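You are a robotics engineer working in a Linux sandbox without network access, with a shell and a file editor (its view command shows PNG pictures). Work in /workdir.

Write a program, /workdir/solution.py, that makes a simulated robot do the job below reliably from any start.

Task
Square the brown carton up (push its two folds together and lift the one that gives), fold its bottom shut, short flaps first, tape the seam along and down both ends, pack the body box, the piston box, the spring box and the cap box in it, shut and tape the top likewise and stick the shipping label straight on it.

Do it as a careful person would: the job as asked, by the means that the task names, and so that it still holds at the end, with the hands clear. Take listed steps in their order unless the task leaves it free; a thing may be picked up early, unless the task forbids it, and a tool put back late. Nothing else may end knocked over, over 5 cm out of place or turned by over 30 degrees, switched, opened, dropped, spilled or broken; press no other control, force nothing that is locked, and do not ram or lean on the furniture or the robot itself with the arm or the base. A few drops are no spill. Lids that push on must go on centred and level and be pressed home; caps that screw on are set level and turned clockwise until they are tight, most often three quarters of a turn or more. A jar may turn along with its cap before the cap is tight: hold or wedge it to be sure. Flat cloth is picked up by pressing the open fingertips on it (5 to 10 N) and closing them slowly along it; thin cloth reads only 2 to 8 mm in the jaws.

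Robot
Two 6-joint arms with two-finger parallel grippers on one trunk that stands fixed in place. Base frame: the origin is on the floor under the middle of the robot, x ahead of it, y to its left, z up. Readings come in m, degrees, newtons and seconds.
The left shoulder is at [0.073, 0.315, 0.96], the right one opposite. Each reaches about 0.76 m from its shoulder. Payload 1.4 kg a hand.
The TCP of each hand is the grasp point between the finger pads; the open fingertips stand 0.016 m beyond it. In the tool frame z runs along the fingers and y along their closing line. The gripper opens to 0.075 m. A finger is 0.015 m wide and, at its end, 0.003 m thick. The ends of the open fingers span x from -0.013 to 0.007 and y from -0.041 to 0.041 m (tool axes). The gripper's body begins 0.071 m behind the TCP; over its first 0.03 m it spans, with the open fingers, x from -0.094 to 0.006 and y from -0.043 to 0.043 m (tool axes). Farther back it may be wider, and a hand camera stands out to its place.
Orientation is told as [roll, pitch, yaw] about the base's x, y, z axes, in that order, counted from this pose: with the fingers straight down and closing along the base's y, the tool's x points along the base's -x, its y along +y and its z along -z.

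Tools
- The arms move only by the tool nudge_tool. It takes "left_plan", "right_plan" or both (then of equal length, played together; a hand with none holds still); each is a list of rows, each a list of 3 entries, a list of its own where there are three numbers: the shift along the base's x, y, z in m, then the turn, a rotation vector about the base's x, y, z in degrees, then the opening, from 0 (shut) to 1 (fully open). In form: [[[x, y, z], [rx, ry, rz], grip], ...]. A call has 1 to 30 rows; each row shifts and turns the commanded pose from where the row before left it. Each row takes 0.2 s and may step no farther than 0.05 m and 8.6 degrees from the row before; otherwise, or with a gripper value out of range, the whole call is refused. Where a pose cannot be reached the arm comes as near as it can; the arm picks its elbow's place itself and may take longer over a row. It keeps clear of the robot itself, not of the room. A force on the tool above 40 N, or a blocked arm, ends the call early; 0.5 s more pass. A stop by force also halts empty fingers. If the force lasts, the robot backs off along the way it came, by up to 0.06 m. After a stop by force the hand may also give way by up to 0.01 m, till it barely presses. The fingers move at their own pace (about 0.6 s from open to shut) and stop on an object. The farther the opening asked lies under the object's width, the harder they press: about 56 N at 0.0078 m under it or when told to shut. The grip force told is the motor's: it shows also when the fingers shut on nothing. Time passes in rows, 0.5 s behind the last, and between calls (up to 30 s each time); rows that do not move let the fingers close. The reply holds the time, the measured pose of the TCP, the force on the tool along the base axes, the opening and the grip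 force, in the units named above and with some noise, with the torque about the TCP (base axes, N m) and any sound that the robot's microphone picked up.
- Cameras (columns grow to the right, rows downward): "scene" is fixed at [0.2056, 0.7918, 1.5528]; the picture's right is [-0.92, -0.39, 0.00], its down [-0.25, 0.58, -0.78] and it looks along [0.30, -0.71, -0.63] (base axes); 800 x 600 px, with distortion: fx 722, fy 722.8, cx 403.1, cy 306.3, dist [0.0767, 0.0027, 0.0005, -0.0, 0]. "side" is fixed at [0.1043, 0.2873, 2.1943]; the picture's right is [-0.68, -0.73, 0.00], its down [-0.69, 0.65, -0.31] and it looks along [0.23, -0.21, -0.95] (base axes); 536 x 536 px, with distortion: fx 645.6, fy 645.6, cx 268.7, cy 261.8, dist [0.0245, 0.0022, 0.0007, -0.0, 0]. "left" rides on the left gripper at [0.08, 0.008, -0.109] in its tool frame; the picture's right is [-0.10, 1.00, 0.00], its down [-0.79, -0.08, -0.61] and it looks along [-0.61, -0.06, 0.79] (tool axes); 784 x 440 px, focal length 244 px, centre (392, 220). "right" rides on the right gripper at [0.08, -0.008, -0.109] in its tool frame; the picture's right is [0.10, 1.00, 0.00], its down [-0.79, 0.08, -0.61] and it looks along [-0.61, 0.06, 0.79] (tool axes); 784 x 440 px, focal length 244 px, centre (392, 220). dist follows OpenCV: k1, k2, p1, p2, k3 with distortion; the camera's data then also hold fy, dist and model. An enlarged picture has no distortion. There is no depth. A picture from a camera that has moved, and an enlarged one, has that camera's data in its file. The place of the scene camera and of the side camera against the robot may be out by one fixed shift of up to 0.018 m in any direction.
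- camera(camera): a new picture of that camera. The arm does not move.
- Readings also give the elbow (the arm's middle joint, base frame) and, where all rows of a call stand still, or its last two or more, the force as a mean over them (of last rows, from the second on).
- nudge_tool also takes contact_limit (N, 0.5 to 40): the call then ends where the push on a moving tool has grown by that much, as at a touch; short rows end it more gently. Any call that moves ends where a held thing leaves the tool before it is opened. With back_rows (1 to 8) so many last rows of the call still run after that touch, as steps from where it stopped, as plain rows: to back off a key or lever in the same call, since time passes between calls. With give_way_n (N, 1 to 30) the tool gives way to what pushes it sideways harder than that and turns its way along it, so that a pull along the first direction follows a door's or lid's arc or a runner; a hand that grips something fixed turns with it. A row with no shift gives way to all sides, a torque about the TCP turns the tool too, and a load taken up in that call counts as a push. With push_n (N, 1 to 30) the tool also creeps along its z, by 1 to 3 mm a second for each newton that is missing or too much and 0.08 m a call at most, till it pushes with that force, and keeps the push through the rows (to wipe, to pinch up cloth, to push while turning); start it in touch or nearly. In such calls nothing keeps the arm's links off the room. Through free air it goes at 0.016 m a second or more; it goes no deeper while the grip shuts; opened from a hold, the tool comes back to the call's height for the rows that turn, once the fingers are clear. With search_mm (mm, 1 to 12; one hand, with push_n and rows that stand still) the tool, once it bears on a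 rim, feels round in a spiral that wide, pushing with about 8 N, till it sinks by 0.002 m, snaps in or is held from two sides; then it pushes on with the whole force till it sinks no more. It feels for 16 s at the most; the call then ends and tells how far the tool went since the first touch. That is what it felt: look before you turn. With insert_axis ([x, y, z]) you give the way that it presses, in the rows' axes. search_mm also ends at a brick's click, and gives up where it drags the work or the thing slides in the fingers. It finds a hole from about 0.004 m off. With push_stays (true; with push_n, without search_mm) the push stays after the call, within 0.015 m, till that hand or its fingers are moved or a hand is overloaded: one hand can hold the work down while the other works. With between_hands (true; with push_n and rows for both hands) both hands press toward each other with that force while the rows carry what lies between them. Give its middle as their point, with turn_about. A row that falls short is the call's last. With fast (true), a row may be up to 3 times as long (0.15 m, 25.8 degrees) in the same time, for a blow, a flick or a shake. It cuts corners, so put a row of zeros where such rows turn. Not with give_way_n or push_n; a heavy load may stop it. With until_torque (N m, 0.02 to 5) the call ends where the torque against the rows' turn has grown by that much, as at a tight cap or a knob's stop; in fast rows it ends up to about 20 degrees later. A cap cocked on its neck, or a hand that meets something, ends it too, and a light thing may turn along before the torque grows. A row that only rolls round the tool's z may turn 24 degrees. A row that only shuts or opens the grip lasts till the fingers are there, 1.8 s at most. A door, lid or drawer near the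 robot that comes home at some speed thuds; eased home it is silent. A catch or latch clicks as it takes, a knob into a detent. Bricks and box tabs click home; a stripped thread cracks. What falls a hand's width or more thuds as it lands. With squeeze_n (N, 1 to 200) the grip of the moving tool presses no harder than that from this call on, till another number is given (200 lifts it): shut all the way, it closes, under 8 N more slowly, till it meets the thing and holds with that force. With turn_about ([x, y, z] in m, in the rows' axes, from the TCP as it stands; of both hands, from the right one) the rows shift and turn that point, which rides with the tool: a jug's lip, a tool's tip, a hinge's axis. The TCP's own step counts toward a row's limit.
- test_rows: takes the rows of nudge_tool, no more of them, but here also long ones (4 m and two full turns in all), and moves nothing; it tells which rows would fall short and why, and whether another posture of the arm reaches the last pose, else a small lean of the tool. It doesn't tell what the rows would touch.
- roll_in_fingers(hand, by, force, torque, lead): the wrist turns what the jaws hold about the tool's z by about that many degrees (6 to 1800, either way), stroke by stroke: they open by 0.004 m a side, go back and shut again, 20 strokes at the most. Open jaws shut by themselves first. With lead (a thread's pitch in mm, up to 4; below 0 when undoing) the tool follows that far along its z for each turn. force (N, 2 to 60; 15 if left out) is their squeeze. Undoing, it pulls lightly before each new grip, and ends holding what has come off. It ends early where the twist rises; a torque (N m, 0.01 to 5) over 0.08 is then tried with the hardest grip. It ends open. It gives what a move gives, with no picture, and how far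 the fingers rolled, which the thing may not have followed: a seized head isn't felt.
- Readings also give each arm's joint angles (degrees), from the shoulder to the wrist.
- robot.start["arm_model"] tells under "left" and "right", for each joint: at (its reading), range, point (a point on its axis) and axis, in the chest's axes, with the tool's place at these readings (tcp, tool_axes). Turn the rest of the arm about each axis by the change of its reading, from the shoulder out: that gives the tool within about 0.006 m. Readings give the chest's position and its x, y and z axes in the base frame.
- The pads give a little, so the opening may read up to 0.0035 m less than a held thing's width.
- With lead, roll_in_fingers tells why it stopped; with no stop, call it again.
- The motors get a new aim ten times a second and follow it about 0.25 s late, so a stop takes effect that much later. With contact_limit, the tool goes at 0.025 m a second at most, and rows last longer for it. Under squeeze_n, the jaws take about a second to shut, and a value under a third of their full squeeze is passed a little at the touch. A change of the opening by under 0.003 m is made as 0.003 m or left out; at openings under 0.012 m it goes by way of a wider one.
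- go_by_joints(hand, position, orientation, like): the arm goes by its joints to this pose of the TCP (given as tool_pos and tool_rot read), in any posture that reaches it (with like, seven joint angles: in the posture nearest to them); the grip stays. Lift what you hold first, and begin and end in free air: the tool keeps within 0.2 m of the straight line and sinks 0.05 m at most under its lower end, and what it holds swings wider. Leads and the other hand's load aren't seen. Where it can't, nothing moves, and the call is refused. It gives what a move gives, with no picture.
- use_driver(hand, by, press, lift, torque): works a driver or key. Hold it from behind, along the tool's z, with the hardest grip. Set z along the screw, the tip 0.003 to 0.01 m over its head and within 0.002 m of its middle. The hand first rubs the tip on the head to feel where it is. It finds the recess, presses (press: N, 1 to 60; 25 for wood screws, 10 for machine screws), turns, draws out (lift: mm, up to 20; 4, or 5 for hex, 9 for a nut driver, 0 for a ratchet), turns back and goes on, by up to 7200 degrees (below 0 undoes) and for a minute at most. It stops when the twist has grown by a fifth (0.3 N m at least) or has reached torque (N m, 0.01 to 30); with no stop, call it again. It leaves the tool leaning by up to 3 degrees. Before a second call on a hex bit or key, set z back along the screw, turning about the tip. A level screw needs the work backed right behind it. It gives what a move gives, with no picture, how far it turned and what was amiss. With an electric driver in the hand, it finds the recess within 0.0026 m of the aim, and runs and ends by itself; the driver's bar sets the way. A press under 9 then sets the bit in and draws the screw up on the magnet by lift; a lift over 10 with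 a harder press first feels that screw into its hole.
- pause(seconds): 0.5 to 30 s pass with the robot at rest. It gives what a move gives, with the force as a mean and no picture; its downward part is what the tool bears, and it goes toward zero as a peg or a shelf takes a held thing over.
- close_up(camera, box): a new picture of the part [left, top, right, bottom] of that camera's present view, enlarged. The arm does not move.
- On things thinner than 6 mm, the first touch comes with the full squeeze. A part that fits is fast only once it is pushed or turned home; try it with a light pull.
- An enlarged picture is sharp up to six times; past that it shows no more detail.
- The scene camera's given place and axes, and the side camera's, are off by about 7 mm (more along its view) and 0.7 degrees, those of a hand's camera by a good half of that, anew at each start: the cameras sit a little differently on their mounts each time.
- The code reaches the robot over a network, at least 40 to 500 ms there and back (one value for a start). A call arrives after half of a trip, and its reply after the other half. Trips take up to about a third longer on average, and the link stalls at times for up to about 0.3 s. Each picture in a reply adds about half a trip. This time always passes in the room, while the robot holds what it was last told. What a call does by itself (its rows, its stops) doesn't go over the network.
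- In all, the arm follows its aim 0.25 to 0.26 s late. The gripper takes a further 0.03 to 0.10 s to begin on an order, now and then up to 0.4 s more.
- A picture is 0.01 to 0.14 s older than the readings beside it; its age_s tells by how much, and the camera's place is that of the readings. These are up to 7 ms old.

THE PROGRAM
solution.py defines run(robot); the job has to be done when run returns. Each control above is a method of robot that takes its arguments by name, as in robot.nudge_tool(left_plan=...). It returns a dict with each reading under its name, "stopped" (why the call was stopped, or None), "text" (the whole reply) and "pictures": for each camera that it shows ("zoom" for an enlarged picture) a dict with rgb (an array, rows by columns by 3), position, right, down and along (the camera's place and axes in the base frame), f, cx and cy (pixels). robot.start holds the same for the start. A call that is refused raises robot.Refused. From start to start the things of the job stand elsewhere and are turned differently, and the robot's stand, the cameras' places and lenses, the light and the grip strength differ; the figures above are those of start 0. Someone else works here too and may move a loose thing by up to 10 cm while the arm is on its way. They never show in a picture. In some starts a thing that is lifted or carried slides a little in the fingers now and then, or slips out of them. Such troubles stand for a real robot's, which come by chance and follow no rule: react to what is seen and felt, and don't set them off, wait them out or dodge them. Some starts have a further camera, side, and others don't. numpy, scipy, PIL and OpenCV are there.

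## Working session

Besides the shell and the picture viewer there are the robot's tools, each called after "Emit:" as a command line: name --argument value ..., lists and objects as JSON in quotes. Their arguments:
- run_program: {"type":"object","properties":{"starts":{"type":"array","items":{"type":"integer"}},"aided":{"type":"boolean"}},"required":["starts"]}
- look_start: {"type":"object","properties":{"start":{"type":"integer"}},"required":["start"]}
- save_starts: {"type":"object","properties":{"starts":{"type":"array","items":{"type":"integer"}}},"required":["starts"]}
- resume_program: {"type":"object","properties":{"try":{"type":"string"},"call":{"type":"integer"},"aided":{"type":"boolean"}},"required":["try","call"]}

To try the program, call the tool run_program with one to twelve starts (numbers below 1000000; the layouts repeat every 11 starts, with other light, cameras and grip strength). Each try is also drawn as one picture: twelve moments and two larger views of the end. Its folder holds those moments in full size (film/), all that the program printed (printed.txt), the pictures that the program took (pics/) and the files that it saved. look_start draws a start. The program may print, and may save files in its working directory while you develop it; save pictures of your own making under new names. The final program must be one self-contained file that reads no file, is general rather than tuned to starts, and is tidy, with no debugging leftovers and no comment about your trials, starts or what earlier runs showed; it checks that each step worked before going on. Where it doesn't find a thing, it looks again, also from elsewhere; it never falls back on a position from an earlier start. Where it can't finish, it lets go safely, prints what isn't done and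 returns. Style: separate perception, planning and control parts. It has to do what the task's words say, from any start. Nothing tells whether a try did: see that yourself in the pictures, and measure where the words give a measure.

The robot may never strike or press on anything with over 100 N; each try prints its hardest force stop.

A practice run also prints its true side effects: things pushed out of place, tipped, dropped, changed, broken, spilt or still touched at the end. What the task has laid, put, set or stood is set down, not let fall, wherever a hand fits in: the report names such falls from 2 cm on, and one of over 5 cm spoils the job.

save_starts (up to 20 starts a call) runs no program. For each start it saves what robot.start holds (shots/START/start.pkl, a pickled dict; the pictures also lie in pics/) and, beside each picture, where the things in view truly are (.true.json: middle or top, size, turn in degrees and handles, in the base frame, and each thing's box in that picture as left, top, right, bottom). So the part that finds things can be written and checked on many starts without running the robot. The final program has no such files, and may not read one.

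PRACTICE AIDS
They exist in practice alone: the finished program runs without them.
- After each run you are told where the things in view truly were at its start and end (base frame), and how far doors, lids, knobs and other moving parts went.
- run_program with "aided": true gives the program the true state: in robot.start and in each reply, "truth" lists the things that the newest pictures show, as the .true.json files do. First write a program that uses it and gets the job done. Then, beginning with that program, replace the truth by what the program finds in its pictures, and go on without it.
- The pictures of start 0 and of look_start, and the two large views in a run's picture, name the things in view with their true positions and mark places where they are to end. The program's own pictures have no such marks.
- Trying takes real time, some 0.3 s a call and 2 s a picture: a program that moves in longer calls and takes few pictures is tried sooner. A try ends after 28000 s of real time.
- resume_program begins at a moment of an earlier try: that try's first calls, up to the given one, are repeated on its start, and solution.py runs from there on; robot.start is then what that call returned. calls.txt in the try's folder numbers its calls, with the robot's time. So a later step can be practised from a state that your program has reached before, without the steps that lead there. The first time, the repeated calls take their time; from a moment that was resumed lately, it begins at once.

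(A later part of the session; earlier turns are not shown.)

```bash
cd /workdir && cat src/control.py src/space.py src/dev.py src/keys.py
```

```text
# ---------------------------------------------------------------------------
# Control
# ---------------------------------------------------------------------------

JOINT_DRAG = np.array([0.22, 0.9, 0.45, 0.45, 0.58, 0.42])
NO_FORCE = np.zeros(3)
MAX_GIVE, HIDDEN_GIVE = 0.105, 0.0007


class Failed(Exception):
    """A step of the job did not work."""


class Arms:
    """Moves the two soft arms, aiming off so that they stand where wanted and push as wanted."""

    def __init__(self, robot):
        self.robot = robot
        self.reading = robot.start
        self.offset = {hand: np.zeros(6) for hand in SIDE}
        self.order = {hand: self._told(hand) for hand in SIDE}
        self.goal = {hand: (self.pose(hand), NO_FORCE) for hand in SIDE}
        self.drag = {hand: np.zeros(6) for hand in SIDE}
        self.trim = {hand: np.zeros(6) for hand in SIDE}
        self.grip = {hand: min(1.0, self.width(hand) / FULL_OPENING) for hand in SIDE}
        self.point = {hand: FINGERTIP for hand in SIDE}
        self.load = {hand: None for hand in SIDE}
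        self.held = {hand: None for hand in SIDE}
        self.astray = set()
        self.sounds = ''

    def _told(self, hand):
        return Pose(self.reading[hand + '_tool_pos'], from_rpy(self.reading[hand + '_tool_rot']))

    def joints(self, hand):
        return inverse(hand, self._told(hand))[0] + self.offset[hand]

    def pose(self, hand):
        return forward(hand, self.joints(hand))

    def tip(self, hand):
        return self.pose(hand) * self.point[hand]

    def touch(self, hand):
        """Where the tip of a pushing hand is: the links give a little, which the readings do not show."""
        return self.tip(hand) - HIDDEN_GIVE * self.goal[hand][1]

    def width(self, hand):
        return self.reading[hand + '_width']

    def force(self, hand):
        return np.array(self.reading[hand + '_force'], float)

    def heard(self, sound):
        """Whether there was this sound since the last time of asking."""
        sounds, self.sounds = self.sounds, ''
        return sound in sounds

    def shape(self, hand):
        return hand_spheres(self.width(hand), self.held[hand])

    def spheres(self, hand):
        return arm_spheres(hand, self.joints(hand), self.shape(hand))

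    def _aimed(self, hand, q, step, force):
        """The order under which the arm, arriving by this step, stands at q and pushes with this force."""
        self.drag[hand] = np.clip(self.drag[hand] + step / 0.15, -1, 1)
        slope = jacobian(hand, q, self.point[hand])[:3]
        torque = slope.T @ force
        torque *= MAX_GIVE / max(MAX_GIVE, np.linalg.norm(slope @ (torque / JOINT_STIFFNESS)))
        if self.load[hand] is not None:
            middle, weight = self.load[hand]
            torque = torque + jacobian(hand, q, middle)[2] * weight
        q = q - self.offset[hand] + np.degrees(torque / JOINT_STIFFNESS) + JOINT_DRAG * self.drag[hand] + self.trim[hand]
        return forward(hand, np.clip(q, JOINT_RANGE[:, 0] + 0.5, JOINT_RANGE[:, 1] - 0.5))

    def _play(self, ways, grips, hold, **options):
        """Run lists of (joint angles, force), one for each moving hand. Tells whether they ran to the end."""
        orders = {hand: [] for hand in ways}
        for hand, way in ways.items():
            last = inverse(hand, self.goal[hand][0])[0]
            for q, force in way:
                orders[hand].append(self._aimed(hand, q, q - last, force))
                last = q
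            self.goal[hand] = (forward(hand, last), way[-1][1])
            self.grip[hand] = grips.get(hand, self.grip[hand])
        plans = {hand: [] for hand in ways}
        for k in range(len(next(iter(orders.values())))):
            gaps = [self.order[hand].gap(orders[hand][k]) for hand in ways]
            n = max(1, *(math.ceil(max(distance / 0.049, angle / 8.4)) for distance, angle in gaps))
            for hand in ways:
                a, b = self.order[hand], orders[hand][k]
                row = [((b.p - a.p) / n).tolist(), (rotvec(b.R @ a.R.T) / n).tolist(), float(self.grip[hand])]
                plans[hand] += [row] * n
                self.order[hand] = b
        for hand in ways:
            plans[hand] += [[[0.0] * 3, [0.0] * 3, float(self.grip[hand])]] * hold
        for k in range(0, len(next(iter(plans.values()))), 30):
            self.reading = self.robot.nudge_tool(**{hand + '_plan': plans[hand][k:k + 30] for hand in ways}, **options)
            self.sounds += ''.join(line for line in self.reading['text'].splitlines() if line.startswith('heard'))
            short = 'out of reach' in self.reading['text']
            if self.reading['stopped'] or short:
                for hand in ways:
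                    self.order[hand], self.goal[hand] = self._told(hand), (self.pose(hand), NO_FORCE)
                self.astray |= set(ways) if short else set()
                trace(self, ways)  #DEV
                return False
        trace(self, ways)  #DEV
        return True

    def move(self, left=None, right=None, grips=None, step=0.03, turn=6.0, hold=1, **options):
        """Go in straight lines through poses, or (pose, force) pairs; two hands keep in step."""
        grips = grips or {}
        keys = {hand: [key if isinstance(key, tuple) else (key, NO_FORCE) for key in (way if isinstance(way, list) else [way])]
                for hand, way in (('left', left), ('right', right)) if way is not None}
        count = max([len(way) for way in keys.values()] + [1])
        for hand in grips:
            keys.setdefault(hand, [self.goal[hand]])
        keys = {hand: [self.goal[hand]] + way + way[-1:] * (count - len(way)) for hand, way in keys.items()}
        ways = {hand: [] for hand in keys}
        for k in range(count):
            legs = {hand: way[k:k + 2] for hand, way in keys.items()}
            n = max(1, *(math.ceil(max(*(np.array(a.gap(b)) / (step, turn)), np.linalg.norm(g - f) / 2.5) - 1e-6)
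                         for (a, f), (b, g) in legs.values()))
            for hand, ((a, f), (b, g)) in legs.items():
                ways[hand] += [(inverse(hand, a.toward(b, s))[0], f + s * (g - f)) for s in np.arange(1, n + 1) / n]
        return self._play(ways, grips, hold, **options)

    def steer(self, keys, extra, spare):
        """Go to each hand's (pose, expected force), pushing with `extra` besides, and correct that by the miss, up to `spare`."""
        if not self.move(**{hand: (pose, force + extra.get(hand, NO_FORCE)) for hand, (pose, force) in keys.items()}, hold=0):
            raise Failed('an arm was stopped')
        for hand, (pose, _) in keys.items():
            slope = jacobian(hand, self.joints(hand), self.point[hand])[:3]
            give = slope / JOINT_STIFFNESS @ slope.T + 0.001 * np.eye(3)
            force = extra.get(hand, NO_FORCE) + 0.7 * np.linalg.solve(give, pose * self.point[hand] - self.tip(hand))
            extra[hand] = force * spare / max(spare, np.linalg.norm(force))

    def push(self, hold=1, **forces):
        """Push with these forces from where the hands stand."""
        return self.move(**{hand: (self.pose(hand), force) for hand, force in forces.items()}, hold=hold)

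    def feel_down(self, *hands, reach=0.024, drift=NO_FORCE):
        """Lower hands in small steps till each meets something. Gives the heights at which they stand then."""
        free, going = {hand: self.force(hand)[2] for hand in hands}, list(hands)
        for _ in range(round(reach / 0.002)):
            self.move(**{hand: self.goal[hand][0].shifted(0.002 * (drift - Z)) for hand in going}, step=0.001, hold=0)
            going = [hand for hand in going if self.force(hand)[2] < max(free[hand], 0) + 4 and self.pose(hand).p[2] < self.goal[hand][0].p[2] + 0.007]
            if DRY: going = [hand for hand in going if self.tip(hand)[2] > TABLE_Z + 0.001]  #DEV
            if not going:
                return [self.tip(hand)[2] for hand in hands]
        raise Failed('a hand met nothing')

    def settle(self, *hands, within=0.0015):
        """Correct the aim of hands in free air till they stand where they were sent."""
        for _ in range(3):
            errors = {hand: inverse(hand, self.goal[hand][0])[0] - self.joints(hand) for hand in hands
                      if np.linalg.norm(self.goal[hand][0] * self.point[hand] - self.tip(hand)) > within}
            if not errors:
                return
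            for hand, error in errors.items():
                onward = error * self.drag[hand] > 0.05
                self.trim[hand] = np.clip(self.trim[hand] + np.where(onward, error, 0), -1.5, 1.5)
                self.drag[hand] = np.where(np.abs(error) > 0.1, np.sign(error), self.drag[hand])
            self.move(**{hand: self.goal[hand] for hand in errors}, hold=0)

    def set_grip(self, hold=3, **grips):
        return self.move(grips=grips, hold=hold)

    def wait(self, seconds):
        self.reading = self.robot.pause(seconds=seconds)

    def travel(self, room, left=None, right=None, grips=None):
        """Go through free air to these poses, round the room's blocks and each other."""
        grips = grips or {}
        goals = {hand: pose for hand, pose in (('left', left), ('right', right)) if pose is not None}
        for hand in self.astray & set(goals):
            told = self._told(hand)
            self.reading = self.robot.go_by_joints(hand=hand, position=told.p.tolist(), orientation=to_rpy(told.R).tolist())
            self.order[hand] = told
            self.astray.discard(hand)
        for hand in goals:
            self.trim[hand] = np.zeros(6)
        shapes = {hand: hand_spheres(max(self.width(hand), FULL_OPENING * grips.get(hand, 0)), self.held[hand]) for hand in SIDE}
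        options = []
        for turns in itertools.permutations(goals):
            spheres, ways, gap = {hand: self.spheres(hand) for hand in SIDE}, {}, 1.0
            for hand in turns:
                ways[hand], least = route(hand, self.pose(hand), goals[hand], room, shapes[hand], spheres[OTHER[hand]])
                spheres[hand], gap = arm_spheres(hand, ways[hand][-1], shapes[hand]), min(gap, least)
            options.append((gap, ways))
            if gap > 0.012:
                break
        gap, ways = max(options, key=lambda option: option[0])
        if gap < 0.012: log('   !! route gap', round(gap, 3), list(ways))  #DEV
        if gap < -0.01:
            raise Failed('there is no free way for the arms')
        count = max(len(way) for way in ways.values())
        together = {hand: way + way[-1:] * (count - len(way)) for hand, way in ways.items()}
        legs = [{hand: way} for hand, way in ways.items()]
        if len(ways) == 2 and all(clearance(arm_spheres('left', a, shapes['left']), arm_spheres('right', b, shapes['right'])) > 0.05
                                  for a, b in zip(together['left'], together['right'])):
            legs = [together]
        shutting = {hand: grip for hand, grip in grips.items() if grip < self.grip[hand]}
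        opening = {hand: grip for hand, grip in grips.items() if hand not in shutting}
        for leg in legs:
            if not self._play({hand: [(q, NO_FORCE) for q in way] for hand, way in leg.items()}, opening, 1):
                raise Failed('an arm was stopped on its way')
        if shutting:
            self.move(grips=shutting, hold=2)

    def picture(self, camera, box=None):
        reply = self.robot.camera(camera=camera) if box is None else self.robot.close_up(camera=camera, box=[int(v) for v in box])
        seen(self, reply)  #DEV
        return reply['pictures'][camera if box is None else 'zoom']


# ---------------------------------------------------------------------------
# Planning: room for the arms
# ---------------------------------------------------------------------------

TABLE_Z = 0.74
FULL_OPENING = 0.075
FINGERTIP = vec(0, 0, 0.016)

# Spheres (x, y, z in the tool's axes, radius) that stand for one shut finger and for the rest of the hand.
FINGER_SPHERES = np.array([
    [0.0005, 0.001, 0.010, 0.006], [-0.005, 0.001, -0.002, 0.010], [-0.007, 0.003, -0.023, 0.013], [-0.027, 0.003, -0.025, 0.010],
    [-0.008, 0.011, -0.052, 0.015], [-0.040, 0.010, -0.046, 0.014], [-0.063, 0.012, -0.056, 0.013], [-0.084, 0.013, -0.063, 0.012]])
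PALM_SPHERES = np.array([
    [-0.012, 0.026, -0.078, 0.020], [-0.012, -0.026, -0.078, 0.020], [-0.076, 0.026, -0.078, 0.020],
    [-0.076, -0.026, -0.078, 0.020], [-0.046, 0, -0.098, 0.042], [-0.044, 0, -0.135, 0.034],
    [0.010, 0, -0.123, 0.012], [0.048, 0, -0.123, 0.012], [0.087, 0, -0.121, 0.023]])
LINK_SHARES = np.array([(1 - s) * np.eye(4)[i] + s * np.eye(4)[i + 1]
                        for i, n in enumerate((5, 6, 2)) for s in np.linspace(0, 1, n + 1)[1:]])
LINKS = len(LINK_SHARES) + 1
FINGERS = slice(LINKS + len(PALM_SPHERES), LINKS + len(PALM_SPHERES) + 2 * len(FINGER_SPHERES))
KNUCKLES = FINGERS.start + np.flatnonzero(np.tile(FINGER_SPHERES[:, 2] < -0.02, 2))


class Box:
    """A block in the room: its middle and axes, and its half sizes."""

    def __init__(self, frame, half):
        self.frame, self.half = frame, np.array(half, float)

    def moved(self, pose):
        return Box(pose * self.frame, self.half)

    def corners(self):
        return self.frame * (self.half * np.array([(x, y, z) for x in (-1, 1) for y in (-1, 1) for z in (-1, 1)]))


class Room:
    """A set of blocks to keep clear of."""

    def __init__(self, boxes, base=None):
        parts = [np.array(part) for part in zip(*[([box.frame.p], box.frame.R, [box.half]) for box in boxes])]
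        if base is not None:
            parts = [np.concatenate(pair) for pair in zip(parts, (base.middles, base.axes, base.halves))]
        self.middles, self.axes, self.halves = parts

    def plus(self, boxes):
        return Room(boxes, self)

    def gap(self, spheres):
        """Least gap between the spheres and the blocks."""
        over = np.abs((spheres[:, :3] - self.middles) @ self.axes) - self.halves
        outside = np.sqrt((np.maximum(over, 0) ** 2).sum(axis=2)) + np.minimum(over.max(axis=2), 0)
        return (outside - spheres[:, 3]).min()


TABLE = Box(Pose((0.7, 0, TABLE_Z - 0.2)), (0.5, 1.2, 0.2))
TRUNK = [Box(Pose((0, 0, 0.70)), (0.13, 0.44, 0.225)), Box(Pose((-0.02, 0, 1.4)), (0.07, 0.07, 0.5))]


def hand_spheres(opening=0.0, held=None):
    """The hand at this opening (m), with the spheres of what it holds, in the tool's axes."""
    finger = FINGER_SPHERES + (0, opening / 2, 0, 0)
    return np.vstack([PALM_SPHERES, finger, finger * (1, -1, 1, 1)] + ([] if held is None else [held]))


SHUT_HAND, OPEN_HAND = hand_spheres(), hand_spheres(FULL_OPENING)


def arm_spheres(hand, q, shape=SHUT_HAND):
    """Spheres (x, y, z, radius) that stand for the arm and its hand at these joint angles."""
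    tool, points, axes = chain(hand, q)
    spheres = np.empty((LINKS + len(shape), 4))
    spheres[:LINKS - 1, :3], spheres[:LINKS, 3] = LINK_SHARES @ points[1:5], 0.044
    spheres[LINKS - 1, :3] = points[4] + 0.048 * SIDE[hand] * axes[4]
< truncated lines 294-360 >
...lg.norm(values[:3]) - 0.02 * np.linalg.norm(values[3:])

    values, mark = best(score, [(-0.025, 0.025)] * 3 + [(-15, 15)] * 3, 10, 1)
    return nudged(pose.shifted(shift), values if mark > score(*[0] * 6) else [0] * 6)


def sweep(stations, step=7.0):
    """Joint angles along straight lines between these, no farther apart than the step."""
    out = [stations[0]]
    for a, b in zip(stations, stations[1:]):
        n = max(1, math.ceil(np.abs((b - a) * (1.5, 1.5, 1.3, 1, 1, 0.7)).max() / step))
        out += [a + (b - a) * (i + 1) / n for i in range(n)]
    return out


def route(hand, start, goal, room, shape, other):
    """Joint angles for a way through free air past the room and the other arm's spheres, and its least gap."""
    def gap(q):
        spheres = arm_spheres(hand, q, shape)
        return min(room.gap(spheres[7:]), clearance(spheres, other) - 0.025)

    ends = [inverse(hand, pose)[0] for pose in (start, goal)]
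    slack = [max(0.0, 0.025 - gap(q)) for q in ends]

    def least(stations):
        way = sweep(stations)
        spare = [max(s * max(0.0, 1 - np.abs(q - end).max() / 14) for s, end in zip(slack, ends)) for q in way]
        return min(gap(q) + s for q, s in zip(way, spare))

    def detour(*p):
        vias = [inverse(hand, Pose(pose.p + p[i:i + 3], pose.toward(far, p[i + 3]).R))
                for pose, far, i in ((start, goal, 0), (goal, start, 4))]
        return [ends[0], vias[0][0], vias[1][0], ends[1]], min(vias[0][1], vias[1][1])

    def score(*p):
        stations, margin = detour(*p)
        if margin < -10:
            return margin / 14 - 5
        return blend([(margin - 4) / 8, least(stations) / 0.02, 1.4]) - 5e-4 * np.abs(np.diff(stations, axis=0)).sum()

    stations = ends
    if least(stations) < 0.02:
        values, _ = best(score, [(-0.14, 0.1), (-0.16, 0.16), (-0.02, 0.2), (0, 0.5)] * 2, 8, 2, 0.4)
        if detour(*values)[1] > 2:
            stations = max(stations, detour(*values)[0], key=least)
    return sweep(stations), least(stations)

# ---- development helpers ----
from PIL import Image
import pickle, time, sys, os
np.set_printoptions(precision=3, suppress=True, linewidth=170)
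_LOG = open('log.txt', 'w')
T = {}
_N = [0]
def log(*a):
    print(*[round(x, 3) if isinstance(x, float) else x for x in a], file=_LOG, flush=True)
def truth(r):
    T.update({t['name'].replace('brown carton ', ''): t for t in r.get('truth') or []})
class Counted:
    def __init__(self, robot, n=0):
        self._r = robot; self.start = robot.start; self.Refused = robot.Refused; _N[0] = n; truth(robot.start)
    def __getattr__(self, name):
        def call(**kw):
            r = getattr(self._r, name)(**kw); _N[0] += 1; truth(r); return r
        return call
def angles():
    t = T
    if 'brown carton' in t:
        log('      ', ' '.join('%s=%.0f' % (''.join(w[0] for w in n.replace('back', 'k').split()[:2]), t[n]['now']) for n in sorted(t, key=lambda n: n.split()[1:2]) if 'now' in t[n] and (abs(t[n]['now']) > 1.5) and n not in ('back wall', 'right wall')), '|', *[t['brown carton'][k] for k in ('centre', 'yaw', 'tilt')])
QUIET = [False]; WORLD = []
def trace(arms, ways):
    r = arms.reading
    f = lambda v, k=1: ' '.join('%.0f' % (k * x) for x in v)
    out = []
    for h, way in ways.items():
        P, W = arms.pose(h), forward(h, way[-1][0])
        out.append('%s %s e %s/%s F %s w%.0f' % (h[0].upper(), f(P.p, 1000), f(P.p - W.p, 1000), f(rotvec(P.R @ W.R.T)), f(r[h + '_force']), 1000 * r[h + '_width']))
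        m = min(inverse(h, forward(h, q))[1] for q, _ in way)
        if m < 2: log('   !! margin', _N[0], h, round(m, 1), way[-1][0].round())
    if not QUIET[0]: log(_N[0], sys._getframe(3).f_code.co_name[:8], 't%.0f' % r['clock'], ' | '.join(out))
    extra = [l[:150] for l in r['text'].split('\n') if l and not l.startswith(('left_', 'right_', 'chest', 'clock', 'left joints', 'right joints', 'stops so far'))]
    if extra or r['stopped']:
        log('   !! STOP' if r['stopped'] else '   !', _N[0], (r['stopped'] or '')[:110], extra)
    n = len(next(iter(ways.values())))
    c = min(clearance(*[arm_spheres(h, ways[h][i][0] if h in ways else arms.joints(h), arms.shape(h)) for h in SIDE]) for i in range(n))
    if WORLD and sys._getframe(3).f_code.co_name not in ('steer', 'bend', 'push', 'lift_fold', 'pinch', 'carry_by_flap', 'fold_long_flaps', 'fold_short_flaps'):
        room = WORLD[0].room()
        for h, way in ways.items():
            g = min(room.gap(arm_spheres(h, q, arms.shape(h))[7:FINGERS.start]) for q, _ in way[-1:] + way[::3])
            if g < 0: log('   !! body', _N[0], sys._getframe(3).f_code.co_name, h, round(g, 3))
    if c < 0.02: log('   !! arms', _N[0], round(c, 3))
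def seen(arms, reply):
    pass
_CAMS = {}
def project(pic, pts):
    d = np.atleast_2d(pts) - pic['position']; z = d @ pic['along']
    return np.c_[pic['cx'] + pic['f'] * (d @ pic['right']) / z, pic['cy'] + pic['f'] * (d @ pic['down']) / z]
def keep(arms, pic, name):
    Image.fromarray(pic['rgb']).save(name + '.png')
    pickle.dump({'pic': {k: v for k, v in pic.items() if k != 'rgb'}, 'state': {k: v for k, v in arms.reading.items() if k not in ('pictures', 'truth')}, 'truth': dict(T)}, open(name + '.pkl', 'wb'))
def shot(arms, cam, name):
    pic = arms.picture(cam); keep(arms, pic, name); return pic
def zoom(arms, cam, point, radius, name):
    if cam not in _CAMS:
        _CAMS[cam] = (arms.robot.start.get('pictures') or {}).get(cam) or arms.picture(cam)
    pic = _CAMS[cam]
    u, v = project(pic, point)[0]
    s = radius * pic['f'] / np.linalg.norm(point - pic['position'])
    H, W = pic['rgb'].shape[:2]
    sx, sy = min(s * W / H, W / 2), min(s, H / 2)
    u, v = np.clip(u, sx, W - sx), np.clip(v, sy, H - sy)
    keep(arms, arms.picture(cam, [u - sx, v - sy, u + sx, v + sy]), name)
def _pack(v):
    if isinstance(v, Pose): return ('Pose', v.p, v.R)
    if isinstance(v, dict): return {k: _pack(x) for k, x in v.items()}
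    if isinstance(v, (tuple, list)): return type(v)(_pack(x) for x in v)
    if type(v).__module__ not in ('builtins', 'numpy') and hasattr(v, '__dict__'): return ('Obj', type(v).__name__, _pack(vars(v)))
    return v
def _unpack(v):
    if isinstance(v, tuple) and len(v) == 3 and isinstance(v[0], str) and v[0] == 'Pose': return Pose(v[1], v[2])
    if isinstance(v, tuple) and len(v) == 3 and isinstance(v[0], str) and v[0] == 'Obj':
        o = object.__new__(globals()[v[1]]); vars(o).update(_unpack(v[2])); return o
    if isinstance(v, dict): return {k: _unpack(x) for k, x in v.items()}
    if isinstance(v, (tuple, list)): return type(v)(_unpack(x) for x in v)
    return v
def checkpoint(name, arms, state):
    log('== checkpoint', name, 'call', _N[0])
    pickle.dump(_pack({'n': _N[0], 'arms': {k: v for k, v in vars(arms).items() if k not in ('robot', 'reading')}, 'state': state, 'T': dict(T)}), open('cp_%s.pkl' % name, 'wb'))
def restore(run, name, arms):
    S = _unpack(pickle.load(open(('/workdir/runs/%s/cp_%s.pkl' if 'start' in run else '/workdir/tmp/%s/cp_%s.pkl') % (run, name), 'rb')))
    vars(arms).update(S['arms']); _N[0] = S['n']
    if os.getcwd().endswith('dry'):
        arms.robot._r.P = dict(arms.order); arms.reading = arms.robot._r.reply()
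    for k, v in S['T'].items(): T.setdefault(k, v)
    return S['state']

_KEYS = {0: [0.2056, 0.7918, 1.5528, 0.2538, 0.5938, 0.9582], 1: [0.6667, 0.6412, 1.4247, 0.3357, 0.2093, 0.956], 2: [-0.3847, 1.2484, 1.7444, 0.2827, 0.2784, 0.9558], 3: [-0.1093, -0.4008, 1.565, 0.3243, 0.3323, 0.9904], 4: [-0.2505, 1.2318, 1.7143, 0.3405, 0.2046, 0.9569], 5: [0.3639, 1.1421, 1.7744, 0.2176, 0.6128, 0.9584], 6: [0.8767, 0.5492, 1.5259, 0.2608, 0.3736, 0.9979], 7: [0.8378, 0.4897, 1.5965, 0.2957, 0.2599, 0.9924], 8: [0.4226, 0.9347, 1.4274, 0.2426, 0.5993, 0.9581], 9: [0.9343, 0.7797, 1.4111, 0.2409, 0.4875, 1.0124], 10: [0.7355, 0.9219, 1.3944, 0.1611, 0.5373, 1.0195], 11: [0.8774, 0.7008, 1.414, 0.3118, 0.3092, 0.9561], 12: [0.5661, 0.7485, 1.6052, 0.2928, 0.5612, 0.9578], 13: [-0.3397, 1.2593, 1.768, 0.2882, 0.337, 0.9562], 14: [0.821, 0.5429, 1.6875, 0.324, 0.3771, 0.9827], 15: [0.9595, 0.3911, 1.5251, 0.3234, 0.2311, 1.0115], 16: [0.2775, 0.722, 1.6784, 0.2157, 0.6135, 0.9584], 17: [0.2176, -0.4604, 1.676, 0.2777, 0.4247, 1.0287], 18: [0.6002, 0.6339, 1.5565, 0.2904, 0.2651, 0.9562], 19: [0.4613, 0.773, 1.4734, 0.3357, 0.2826, 0.9563]}
def which(robot):
    k = np.r_[robot.start['pictures']['scene']['position'], robot.start['left_tool_pos']]
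    return min(_KEYS, key=lambda n: np.linalg.norm(k - _KEYS[n]))

_LAYOUT = {0: {'brown carton': {'centre': [0.534, 0.087, 0.742], 'yaw': -106.0, 'tilt': 0}, 'body box': {'centre': [0.487, 0.387, 0.762], 'yaw': -88.0, 'tilt': 0}, 'piston box': {'centre': [0.487, 0.299, 0.762], 'yaw': -93.0, 'tilt': 0}, 'spring box': {'centre': [0.609, 0.387, 0.762], 'yaw': -91.0, 'tilt': 0}, 'cap box': {'centre': [0.609, 0.299, 0.762], 'yaw': -87.0, 'tilt': 0}, 'shipping label': {'centre': [0.502, -0.382, 0.815], 'yaw': -115.0, 'tilt': 0}, 'grey goods tray': {'centre': [0.548, 0.343, 0.745], 'yaw': -90.0, 'tilt': 0}}, 1: {'brown carton': {'centre': [0.421, 0.009, 0.742], 'yaw': -69.0, 'tilt': 0}, 'body box': {'centre': [0.393, 0.293, 0.762], 'yaw': -88.0, 'tilt': 0}, 'piston box': {'centre': [0.393, 0.205, 0.762], 'yaw': -93.0, 'tilt': 0}, 'spring box': {'centre': [0.515, 0.292, 0.762], 'yaw': -91.0, 'tilt': 0}, 'cap box': {'centre': [0.515, 0.204, 0.762], 'yaw': -87.0, 'tilt': 0}, 'shipping label': {'centre': [0.381, -0.491, 0.815], 'yaw': -101.0, 'tilt': 0}, 'grey goods tray': {'centre': [0.454, 0.248, 0.745], 'yaw': -90.0, 'tilt': 0}, 'red tape gun': {'centre': [0.481, -0.298, 0.769], 'yaw': -2.0, 'tilt': 0}}, 2: {'brown carton': {'centre': [0.398, 0.115, 0.742], 'yaw': -84.0, 'tilt': 0}, 'body box': {'centre': [0.33, 0.384, 0.762], 'yaw': -89.0, 'tilt': 0}, 'piston box': {'centre': [0.328, 0.296, 0.762], 'yaw': -94.0, 'tilt': 0}, 'spring box': {'centre': [0.452, 0.381, 0.762], 'yaw': -92.0, 'tilt': 0}, 'cap box': {'centre': [0.45, 0.293, 0.762], 'yaw': -88.0, 'tilt': 0}, 'shipping label': {'centre': [0.331, -0.387, 0.815], 'yaw': -80.0, 'tilt': 0}, 'grey goods tray': {'centre': [0.39, 0.339, 0.745], 'yaw': -91.0, 'tilt': 0}, 'red tape gun': {'centre': [0.423, -0.217, 0.769], 'yaw':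 1.0, 'tilt': 0}}, 3: {'brown carton': {'centre': [0.42, 0.167, 0.742], 'yaw': -78.0, 'tilt': 0}, 'body box': {'centre': [0.387, 0.437, 0.762], 'yaw': -88.0, 'tilt': 0}, 'piston box': {'centre': [0.387, 0.349, 0.762], 'yaw': -93.0, 'tilt': 0}, 'spring box': {'centre': [0.509, 0.437, 0.762], 'yaw': -91.0, 'tilt': 0}, 'cap box': {'centre': [0.509, 0.349, 0.762], 'yaw': -87.0, 'tilt': 0}, 'shipping label': {'centre': [0.422, -0.337, 0.815], 'yaw': -97.0, 'tilt': 0}, 'grey goods tray': {'centre': [0.448, 0.393, 0.745], 'yaw': -90.0, 'tilt': 0}, 'red tape gun': {'centre': [0.461, -0.164, 0.769], 'yaw': -3.0, 'tilt': 0}}, 4: {'brown carton': {'centre': [0.458, 0.032, 0.742], 'yaw': 19.0, 'tilt': 0}, 'body box': {'centre': [0.388, 0.326, 0.762], 'yaw': -83.0, 'tilt': 0}, 'piston box': {'centre': [0.396, 0.239, 0.762], 'yaw': -88.0, 'tilt': 0}, 'spring box': {'centre': [0.51, 0.336, 0.762], 'yaw': -86.0, 'tilt': 0}, 'cap box': {'centre': [0.517, 0.249, 0.762], 'yaw': -82.0, 'tilt': 0}, 'shipping label': {'centre': [0.424, -0.428, 0.815], 'yaw': -103.0, 'tilt': 0}, 'grey goods tray': {'centre': [0.453, 0.288, 0.745], 'yaw': -85.0, 'tilt': 0}, 'red tape gun': {'centre': [0.472, -0.261, 0.769], 'yaw': 6.0, 'tilt': 0}}, 5: {'brown carton': {'centre': [0.545, 0.173, 0.742], 'yaw': -88.0, 'tilt': 0}, 'body box': {'centre': [0.437, 0.437, 0.762], 'yaw': -88.0, 'tilt': 0}, 'piston box': {'centre': [0.437, 0.349, 0.762], 'yaw': -93.0, 'tilt': 0}, 'spring box': {'centre': [0.559, 0.437, 0.762], 'yaw': -91.0, 'tilt': 0}, 'cap box': {'centre': [0.559, 0.349, 0.762], 'yaw': -87.0, 'tilt': 0}, 'shipping label': {'centre': [0.433, -0.351, 0.815], 'yaw': -106.0, 'tilt': 0}, 'red tape gun': {'centre': [0.538, -0.175, 0.769], 'yaw': -2.0, 'tilt': 0}, 'grey goods tray': {'centre': [0.498, 0.393, 0.745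], 'yaw': -90.0, 'tilt': 0}}, 6: {'brown carton': {'centre': [0.403, 0.165, 0.742], 'yaw': -90.0, 'tilt': 0}, 'body box': {'centre': [0.337, 0.437, 0.762], 'yaw': -88.0, 'tilt': 0}, 'piston box': {'centre': [0.337, 0.349, 0.762], 'yaw': -93.0, 'tilt': 0}, 'spring box': {'centre': [0.459, 0.437, 0.762], 'yaw': -91.0, 'tilt': 0}, 'cap box': {'centre': [0.459, 0.349, 0.762], 'yaw': -87.0, 'tilt': 0}, 'shipping label': {'centre': [0.377, -0.33, 0.815], 'yaw': -90.0, 'tilt': 0}, 'grey goods tray': {'centre': [0.398, 0.393, 0.745], 'yaw': -90.0, 'tilt': 0}, 'red tape gun': {'centre': [0.443, -0.185, 0.769], 'yaw': 0.0, 'tilt': 0}}, 7: {'brown carton': {'centre': [0.422, 0.057, 0.742], 'yaw': -72.0, 'tilt': 0}, 'body box': {'centre': [0.387, 0.341, 0.762], 'yaw': -89.0, 'tilt': 0}, 'piston box': {'centre': [0.385, 0.253, 0.762], 'yaw': -94.0, 'tilt': 0}, 'spring box': {'centre': [0.509, 0.339, 0.762], 'yaw': -92.0, 'tilt': 0}, 'cap box': {'centre': [0.507, 0.251, 0.762], 'yaw': -88.0, 'tilt': 0}, 'shipping label': {'centre': [0.429, -0.471, 0.815], 'yaw': -83.0, 'tilt': 0}, 'grey goods tray': {'centre': [0.447, 0.296, 0.745], 'yaw': -91.0, 'tilt': 0}}, 8: {'brown carton': {'centre': [0.455, 0.102, 0.742], 'yaw': -72.0, 'tilt': 0}, 'body box': {'centre': [0.437, 0.387, 0.762], 'yaw': -88.0, 'tilt': 0}, 'piston box': {'centre': [0.437, 0.299, 0.762], 'yaw': -93.0, 'tilt': 0}, 'spring box': {'centre': [0.559, 0.387, 0.762], 'yaw': -91.0, 'tilt': 0}, 'cap box': {'centre': [0.559, 0.299, 0.762], 'yaw': -87.0, 'tilt': 0}, 'shipping label': {'centre': [0.435, -0.424, 0.815], 'yaw': -98.0, 'tilt': 0}, 'red tape gun': {'centre': [0.522, -0.212, 0.769], 'yaw': 10.0, 'tilt': 0}, 'grey goods tray': {'centre': [0.498, 0.343, 0.745], 'yaw': -90.0, 'tilt': 0}}, 9: {'brown carton': {'centre':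 [0.478, 0.003, 0.742], 'yaw': -99.0, 'tilt': 0}, 'body box': {'centre': [0.437, 0.287, 0.762], 'yaw': -88.0, 'tilt': 0}, 'piston box': {'centre': [0.437, 0.199, 0.762], 'yaw': -93.0, 'tilt': 0}, 'spring box': {'centre': [0.559, 0.287, 0.762], 'yaw': -91.0, 'tilt': 0}, 'cap box': {'centre': [0.559, 0.199, 0.762], 'yaw': -87.0, 'tilt': 0}, 'shipping label': {'centre': [0.425, -0.48, 0.815], 'yaw': -107.0, 'tilt': 0}}, 10: {'brown carton': {'centre': [0.505, 0.207, 0.742], 'yaw': -66.0, 'tilt': 0}, 'body box': {'centre': [0.44, 0.49, 0.762], 'yaw': -88.0, 'tilt': 0}, 'piston box': {'centre': [0.439, 0.402, 0.762], 'yaw': -93.0, 'tilt': 0}, 'spring box': {'centre': [0.562, 0.489, 0.762], 'yaw': -91.0, 'tilt': 0}, 'cap box': {'centre': [0.561, 0.401, 0.762], 'yaw': -87.0, 'tilt': 0}, 'shipping label': {'centre': [0.437, -0.316, 0.815], 'yaw': -106.0, 'tilt': 0}, 'red tape gun': {'centre': [0.576, -0.1, 0.769], 'yaw': 0.0, 'tilt': 0}}}
def layout(d, n):
    for k, v in _LAYOUT[n % 11].items():
        d.T.setdefault(k, v)
```

```bash
cd /workdir && sed -n 1,330p src/plan.py
```

```text
# ---------------------------------------------------------------------------
# Planning: where the hands go for each step
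# ---------------------------------------------------------------------------

NATURAL = [(-15, 80), (-55, 55), (-110, 110)]


def natural(hand, point, lean, swing, roll):
    """Tool axes at a place: leaning out along the arm, swung to its left, and rolled."""
    return rot(Z, heading(point - arm_base(hand))) @ rot(Y, -lean) @ rot(X, swing) @ TOOL_DOWN @ rot(Z, roll)


REST = {hand: Pose((0.3, 0.36 * side, 1.03), aim(-15 * side, 30)) for hand, side in SIDE.items()}


def touching(point, axes, tip=FINGERTIP):
    """The tool's pose with these axes that brings a point of the tool to a place."""
    return Pose(point - axes @ tip, axes)


def pressing(point, axes, way, opening=0.0):
    """The tool's pose with these axes whose fingertips touch a face at this point, going this way into it."""
    local = way @ axes
    corner = vec(0.0005 + 0.0065 * math.tanh(8 * local[0]), 0.003 * math.tanh(8 * local[1]), 0)
    return touching(point - abs(local[1]) * opening / 2 * way, axes, FINGERTIP + corner)


def pad_of(axes, way):
    """The end of the open hand's finger pad that faces this way."""
    return FINGERTIP - np.sign(way @ axes[:, 1]) * FULL_OPENING / 2 * Y


def outline(boxes, spacing=0.03):
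    """Small spheres along the long edges of flat blocks, to test them for room."""
    points = []
    for box in boxes:
        a, b = (np.linspace(-half, half, int(2 * half / spacing) + 2) for half in box.half[:2])
        points += [box.frame * vec(x, y, 0) for x in a for y in b if x in a[[0, -1]] or y in b[[0, -1]]]
    return np.column_stack([points, np.full(len(points), CARD / 2)])


def placed(pose, spheres):
    return np.column_stack([pose * spheres[:, :3], spheres[:, 3]])


BLANK_MIDDLE = vec(WIDTH / 2, 0, 0.004)
BLANK_RIM = outline([Box(Pose(BLANK_MIDDLE), ((LENGTH + WIDTH) / 2, DEPTH / 2 + FLAP, 0))], 0.025)
OUTER_TIP = FINGERTIP - (0, FULL_OPENING / 2, 0)


def flat_pose(x, y, yaw):
    """The pose of a flat blank with its middle here."""
    return Pose((x, y, TABLE_Z + CARD / 2), rot(Z, yaw)) * Pose(-BLANK_MIDDLE * (1, 1, 0))


class Squaring:
    """The left hand pins the bottom layer by the ledge of its flap; the right pushes the far fold in and lifts it."""

    BOUNDS = [(-0.01, 0.025), (25, 29), (-6, 6), (-0.034, -0.022), (-10, 40), (-10, 45), (0, 42), (-30, 25)]
    LEDGE = -DEPTH / 2 - FLAP

    def __init__(self, carton, ledge, lean, twist, along, first_lean, last_lean, roll, turn):
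        self.carton, self.ledge, self.along, self.floor = carton, ledge, along, 0.0
        self.pin_axes = rot(X, lean) @ aim(0, twist)
        self.lift = first_lean, last_lean, roll, turn

    def pin(self, inward, height):
        """The left hand, so far inside the ledge's edge and so high over the table."""
        return self.carton * touching(vec(self.ledge, self.LEDGE + inward, height - CARD / 2), self.pin_axes)

    def fold(self, opening, shift=(0, 0, 0)):
        """The right hand at the fold when the carton stands this far open."""
        first_lean, last_lean, roll, turn = self.lift
        share, angle = min(opening, 90) / 90, math.radians(opening)
        axes = rot(Y, 14 + roll * min(opening, 110) / 90) @ rot(X, first_lean + share * (last_lean - first_lean)) @ aim(90 + share * turn)
        corner = vec(LENGTH / 2 + WIDTH * math.cos(angle), self.along, CARD / 2 + WIDTH * math.sin(angle))
        below = 0.009 + 0.012 * min(1, opening / 40)
        beside = 0.002 + 0.004 * math.sin(angle) + below * max(0.0, -math.cos(angle)) / math.sin(max(angle, 1))
        return self.carton * touching(corner + (beside, 0, self.floor - below) + np.array(shift), axes, OUTER_TIP)

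    def ease(self, clutter, room):
        shapes = {'right': OPEN_HAND}
        marks = [ease(room, self.pin(0.004, 0.004), self.fold(opening), shapes) for opening in (45, 90, 146)]
        return blend(marks + [ease(room, self.pin(-0.02, 0.004), self.fold(2, (0.014, 0, 0)), shapes, clutter)])

    @classmethod
    def plan(cls, world):
        clutter, room = Room(world.clutter()), Room([TABLE] + world.clutter())
        values, mark = best(lambda *values: cls(world.carton, *values).ease(clutter, room), cls.BOUNDS, enough=0.4)
        log('   plan square', values, mark)  #DEV
        return cls(world.carton, *values)


def gun_spheres():
    handle = [(*(HANDLE + (x, 0, 0)), 0.018) for x in (-0.05, -0.025, 0, 0.025, 0.05)]
    roll = [(*(ROLL + 0.028 * level(angle)), GUN_HEIGHT) for angle in range(0, 360, 45)]
    nose = [(*(ROLLER + share * (ROLL - ROLLER) + (0, 0, z)), 0.015) for share in (0, 0.2, 0.4) for z in (-0.014, 0.014)]
    return np.array(handle + roll + nose)


GUN_SPHERES = gun_spheres()
GUN_GRIP = 0.7


def gun_grasp(facing, lean, along):
    """The tool in the gun's axes, across the handle. `facing` is 1 with the camera toward the nose, -1 toward the butt."""
    fingers = rot(Y, -lean) @ -Z
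    return Pose((along, HANDLE[1], 0.002), axes_zx(fingers, facing * X))


def lying_gun(x, y, yaw, height=0.0):
    return Pose((x, y, TABLE_Z + GUN_HEIGHT + height), rot(Z, yaw))


GUN_GRASPS = {-1: [(10, 45), (-0.085, -0.062)], 1: [(-3, 16), (-0.072, -0.056)]}


def gun_ease(world, gun, grasp):
    """How well the right hand can take or leave the gun here, from above."""
    clutter = Room(world.clutter(gun=False) + (world.carton_boxes() if world.opening > 10 else []))
    shapes = {'right': hand_spheres(GUN_GRIP * FULL_OPENING)}
    hand = gun * grasp
    marks = [ease(clutter, right=hand, shapes=shapes, fingers=clutter), ease(clutter, right=hand.shifted(0.06 * Z), shapes=shapes)]
    if gun is not world.gun_home:
        marks += [(clutter.gap(placed(gun, GUN_SPHERES)) - 0.004) / 0.015, (gun.p[0] - world.edge - 0.045) / 0.03]
    return blend(marks)


def plan_gun_stand(world):
    """Where the gun waits with its nose toward the robot, out of the way, and how the hand holds it for taping."""
    home = world.gun_home.p

    def score(x, y, yaw, *grasp):
        gun = lying_gun(x, y, yaw)
        intrusion = max((gun * (HANDLE - (0.06, 0, 0)))[1] + 0.011, (gun * ROLL)[1] + 0.04) - home[1]
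        return blend([gun_ease(world, gun, gun_grasp(1, *grasp)), 0.55]) - 10 * intrusion - 3 * (x - world.edge) + 0.02 * grasp[0]

    values, mark = best(score, [(world.edge + 0.05, world.edge + 0.15), (home[1] - 0.05, home[1] + 0.03), (155, 190)] + GUN_GRASPS[1])
    log('   plan stand', values, mark, gun_ease(world, lying_gun(*values[:3]), gun_grasp(1, *values[3:])), values[:2] - (world.edge, home[1]))  #DEV
    return lying_gun(*values[:3]), gun_grasp(1, *values[3:])


def plan_gun_turn(world, taping_grasp):
    """A place on the bench where the hand can hold the gun either way round, and the grasp that reaches its home."""
    height = 0.012 if world.opening < 10 else 0.0

    def score(x, y, yaw, *values):
        gun, grasp = lying_gun(x, y, yaw, height), gun_grasp(-1, *values)
        marks = [gun_ease(world, gun, grasp), gun_ease(world, gun, taping_grasp), gun_ease(world, world.gun_home, grasp)]
        if height:
            inside = (LENGTH + WIDTH) / 2 - 0.03, DEPTH / 2 + FLAP - 0.03
            marks += list((inside - np.abs(world.carton.inv() * (gun * ROLL) - BLANK_MIDDLE)[:2]) / 0.03)
        return blend(marks)

    place = [(world.edge + 0.05, world.edge + 0.3), (world.gun_home.p[1] - 0.03, world.tray.p[1] - 0.15)]
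    values, mark = max((best(score, place + [yaws] + GUN_GRASPS[-1], 20, 1) for yaws in ((60, 150), (-110, -15))), key=lambda option: option[1])
    log('   plan turn', values, mark)  #DEV
    return lying_gun(*values[:3], height), gun_grasp(-1, *values[3:])


OVERBENT = outline([box for name, box in carton_boxes(Pose(), 148, {}).items() if 'left' in name])


FLAP_GRIP = 0.55
FLAP_HAND = hand_spheres(FLAP_GRIP * FULL_OPENING)


def flap_grasp(flap, end, facing, along, slant, depth):
    """The tool that holds a flap by its faces, so far from its middle and so deep from its free edge."""
    return flap.frame * touching(vec(along, end * (FLAP / 2 - depth), 0), axes_zy(rot(Z, slant) @ (-end * Y), facing * Z))


def plan_blank(world):
    """Where the flat blank has to lie for both hands to get at it, and to have room for opening it."""
    clutter, room = Room(world.clutter()), Room([TABLE] + world.clutter())
    now = world.carton * BLANK_MIDDLE

    def score(x, y, yaw, *hands):
        carton = flat_pose(x, y, yaw)
        squaring = Squaring(carton, *hands)
        marks = [(clutter.gap(placed(carton, BLANK_RIM)) - 0.004) / 0.012, clutter.gap(placed(carton, OVERBENT)) / 0.012,
                 (squaring.pin(-0.03, 0).p[0] - world.edge - 0.015) / 0.02]
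        moved = math.hypot(x - now[0], y - now[1]) + 0.003 * abs(wrap(yaw - heading(world.carton.R[:, 0])))
        return blend(marks + [squaring.ease(clutter, room), 1.2]) - moved

    middle = (world.tray.p + world.gun_home.p) / 2
    bounds = [(world.edge + 0.14, world.edge + 0.3), (middle[1] - 0.06, middle[1] + 0.04), (-110, -70)] + Squaring.BOUNDS
    values, mark = best(score, bounds, enough=0.6)
    log('   plan blank', values, mark)  #DEV
    return flat_pose(*values[:3])


class Dragging:
    """Both hands press on the flat blank with their fingertips and slide it over the table."""

    BOUNDS = [(-180, 180), (-0.1, 0.1), (-0.06, 0.06)] + 2 * NATURAL
    TOP = 0.010

    def __init__(self, start, goal, bearing, x, y, *turns):
        self.start, self.goal = (pose * Pose(BLANK_MIDDLE) for pose in (start, goal))
        self.spot = level(bearing) * (0.15, 0.10, 0)
        self.bulge, self.turns = vec(x, y, 0), {'left': turns[:3], 'right': turns[3:]}

    def middle(self, share):
        return self.start.toward(self.goal, share).shifted(math.sin(math.pi * share) * self.bulge)

    def hand(self, hand, share, off=0.0):
        point = self.middle(share) * (SIDE[hand] * self.spot)
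        point[2] = TABLE_Z + self.TOP + off
        return pressing(point, natural(hand, point, *self.turns[hand]), -Z)

    @classmethod
    def plan(cls, world, goal):
        clutter, room = Room(world.clutter()), Room([TABLE] + world.clutter())
        shares = np.linspace(0, 1, 3 + int(world.carton.gap(goal)[1] / 20))
        rim = BLANK_RIM - (*BLANK_MIDDLE, 0)

        def score(*values):
            plan = cls(world.carton, goal, *values)
            hands = [[plan.hand(hand, share) for hand in SIDE] for share in shares]
            marks = [ease(room, *pair, fingers=clutter) for pair in hands] + [(pose.p[0] - world.edge - 0.01) / 0.02 for pair in hands for pose in pair]
            marks += [clutter.gap(placed(plan.middle(share), rim)) / 0.01 for share in np.linspace(0, 1, 2 * len(shares))[1:-1]]
            lean = sum(math.hypot(*turns[:2]) for turns in plan.turns.values())
            return blend(marks + [1.0]) + 4 * np.linalg.norm(plan.spot) - 3 * np.abs(plan.bulge).sum() - 0.004 * lean

        values, mark = best(score, cls.BOUNDS, enough=0.6)
        log('   plan drag', values.round(2), mark)  #DEV
        return cls(world.carton, goal, *values)


BODY_MIDDLE = vec(0, 0, (CARD + WIDTH) / 2)


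def standing_pose(x, y, seam, end):
    """The pose of the square carton with this end (bottom -1, top 1) up, its left wall toward the heading `seam`."""
    axes = axes_zx(cross(-level(seam), end * Z), -level(seam))
    return Pose((x, y, TABLE_Z + DEPTH / 2 + (CARD if end > 0 else FLAP)), axes) * Pose(-BODY_MIDDLE)


def rim_of(carton):
    """Axes in the middle of the standing carton's upper rim, x along the seam toward the left wall, z up; and which end is up."""
    end = 1 if carton.R[2, 1] > 0 else -1
    return Pose(carton * (BODY_MIDDLE + end * DEPTH / 2 * Y), axes_zx(end * carton.R[:, 1], -carton.R[:, 0])), end


BULK = np.array([(*BODY_MIDDLE + (x * LENGTH / 2, y * (DEPTH / 2 + FLAP), z * WIDTH / 2), CARD)
                 for x, y, z in itertools.product(np.linspace(-1, 1, 7), repeat=3) if sorted(np.abs((x, y, z)))[1] == 1])


def resting_marks(world, clutter, carton):
    """How well the square carton keeps off other things and the table's edge."""
    bulk = placed(carton, BULK)
    overhang = 0.0 if abs(carton.R[2, 1]) > 0.7 else 0.06
    return [(clutter.gap(bulk) - 0.018) / 0.02, (bulk[:, 0].min() + overhang - world.edge - 0.01) / 0.02]


def flap_face(rim, outward, fold, radius, along):
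    """A point on the outside of the upper flap that lies this way from the rim's middle, and the way into the flap there."""
    short = abs(outward[0]) > 0.5
    hinge = outward * (LENGTH if short else WIDTH) / 2 - SHORT_INSET * short * Z + along * (Y if short else X)
    angle = math.radians(fold)
    normal = math.cos(angle) * outward + math.sin(angle) * Z
    return rim * (hinge + radius * (math.cos(angle) * Z - math.sin(angle) * outward) + CARD * normal), -rim.R @ normal


def upper_flap(carton, outward):
    """The name of the upper flap that lies this way from the rim's middle."""
    rim, end = rim_of(carton)
    way = carton.R.T @ rim.R @ outward
    return ('right' if way[0] > 0.5 else 'left' if way[0] < -0.5 else 'back' if way[2] > 0 else 'front'), end


def rooms_with(world, states):
    """The room with the carton in it, for each of these changes to the upper flaps."""
    base = Room([TABLE] + world.clutter())
    return [base.plus(carton_boxes(world.carton, 90, {**world.flaps, **{upper_flap(world.carton, way): fold for way, fold in state}}).values())
            for state in states]


def body_box(world):
    """The block round the square carton with its flaps, in axes at the middle of its body."""
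    low, high = (DEPTH / 2 + (CARD if world.flaps.get(('front', end), 0) > 70 else FLAP) for end in (-1, 1))
    return Box(Pose((0, (high - low) / 2, 0)), (LENGTH / 2 + CARD, (high + low) / 2, WIDTH / 2 + CARD))


class Turning:
    """The way of the carton through the air from one pose to another."""

    BOUNDS = [(-0.1, 0.1), (-0.14, 0.12), (0.0, 0.13), (-40, 40)]
    CLEAR = 0.03

    def __init__(self, start, goal, x, y, z, swerve):
        self.ends = [pose * BODY_MIDDLE for pose in (start, goal)]
        up = start.R @ goal.R[2]
        self.axes, self.tip = start.R, unit(cross(up, Z) + 1e-9) * math.degrees(math.acos(min(1.0, up[2])))
        self.yaw = heading((goal.R @ (from_rotvec(self.tip) @ start.R).T)[:, 0])
        self.bulge, self.swerve = vec(x, y, z), swerve

    def body(self, share, lift=None):
        arch, tipped = math.sin(math.pi * share), share * share * (3 - 2 * share)
        place = self.ends[0] + share * (self.ends[1] - self.ends[0]) + arch * self.bulge + (self.CLEAR if lift is None else lift) * Z
        return Pose(place, rot(Z, share * self.yaw + arch * self.swerve) @ from_rotvec(tipped * self.tip) @ self.axes)

    def marks(self, room, box):
        """How well the carton keeps clear of the room on its way, and how direct that is."""
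        corners = np.column_stack([np.vstack([box.corners(), (box.corners() + box.corners()[::-1] * (1, -1, -1)) / 2]), np.zeros(16)])
        marks = [(room.gap(placed(self.body(share), corners)) - 0.012) / 0.015 for share in (0.17, 0.33, 0.5, 0.67, 0.83)]
        return marks + [1.2], np.abs(self.bulge).sum() + 0.002 * abs(self.swerve)


class FlapCarrying(Turning):
    """One hand holds the carton by a flap at one end."""

    GRASP = [(-0.045, 0.045), (-60, 60), (0.018, 0.034)]

    def __init__(self, start, goal, hand, grasp, *way):
        super().__init__(start, goal, *(way or (0, 0, 0, 0)))
        self.hand_name, self.goal, self.grasp = hand, goal, Pose(-BODY_MIDDLE) * grasp

    def hand(self, share, lift=None, off=0.0):
        return (self.body(share, lift) * self.grasp).backed(off)

    @classmethod
    def plan(cls, world, goal, end, turns=(0, 180), slack=()):
        """The way to a pose, which may be turned by one of these angles, and shifted and turned within the slack."""
        room, clutter, box = Room([TABLE] + world.clutter()), Room(world.clutter()), body_box(world)
        passed = room if cls.CLEAR > 0.01 else clutter
        boxes = carton_boxes(Pose(), world.opening, world.flaps)
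```

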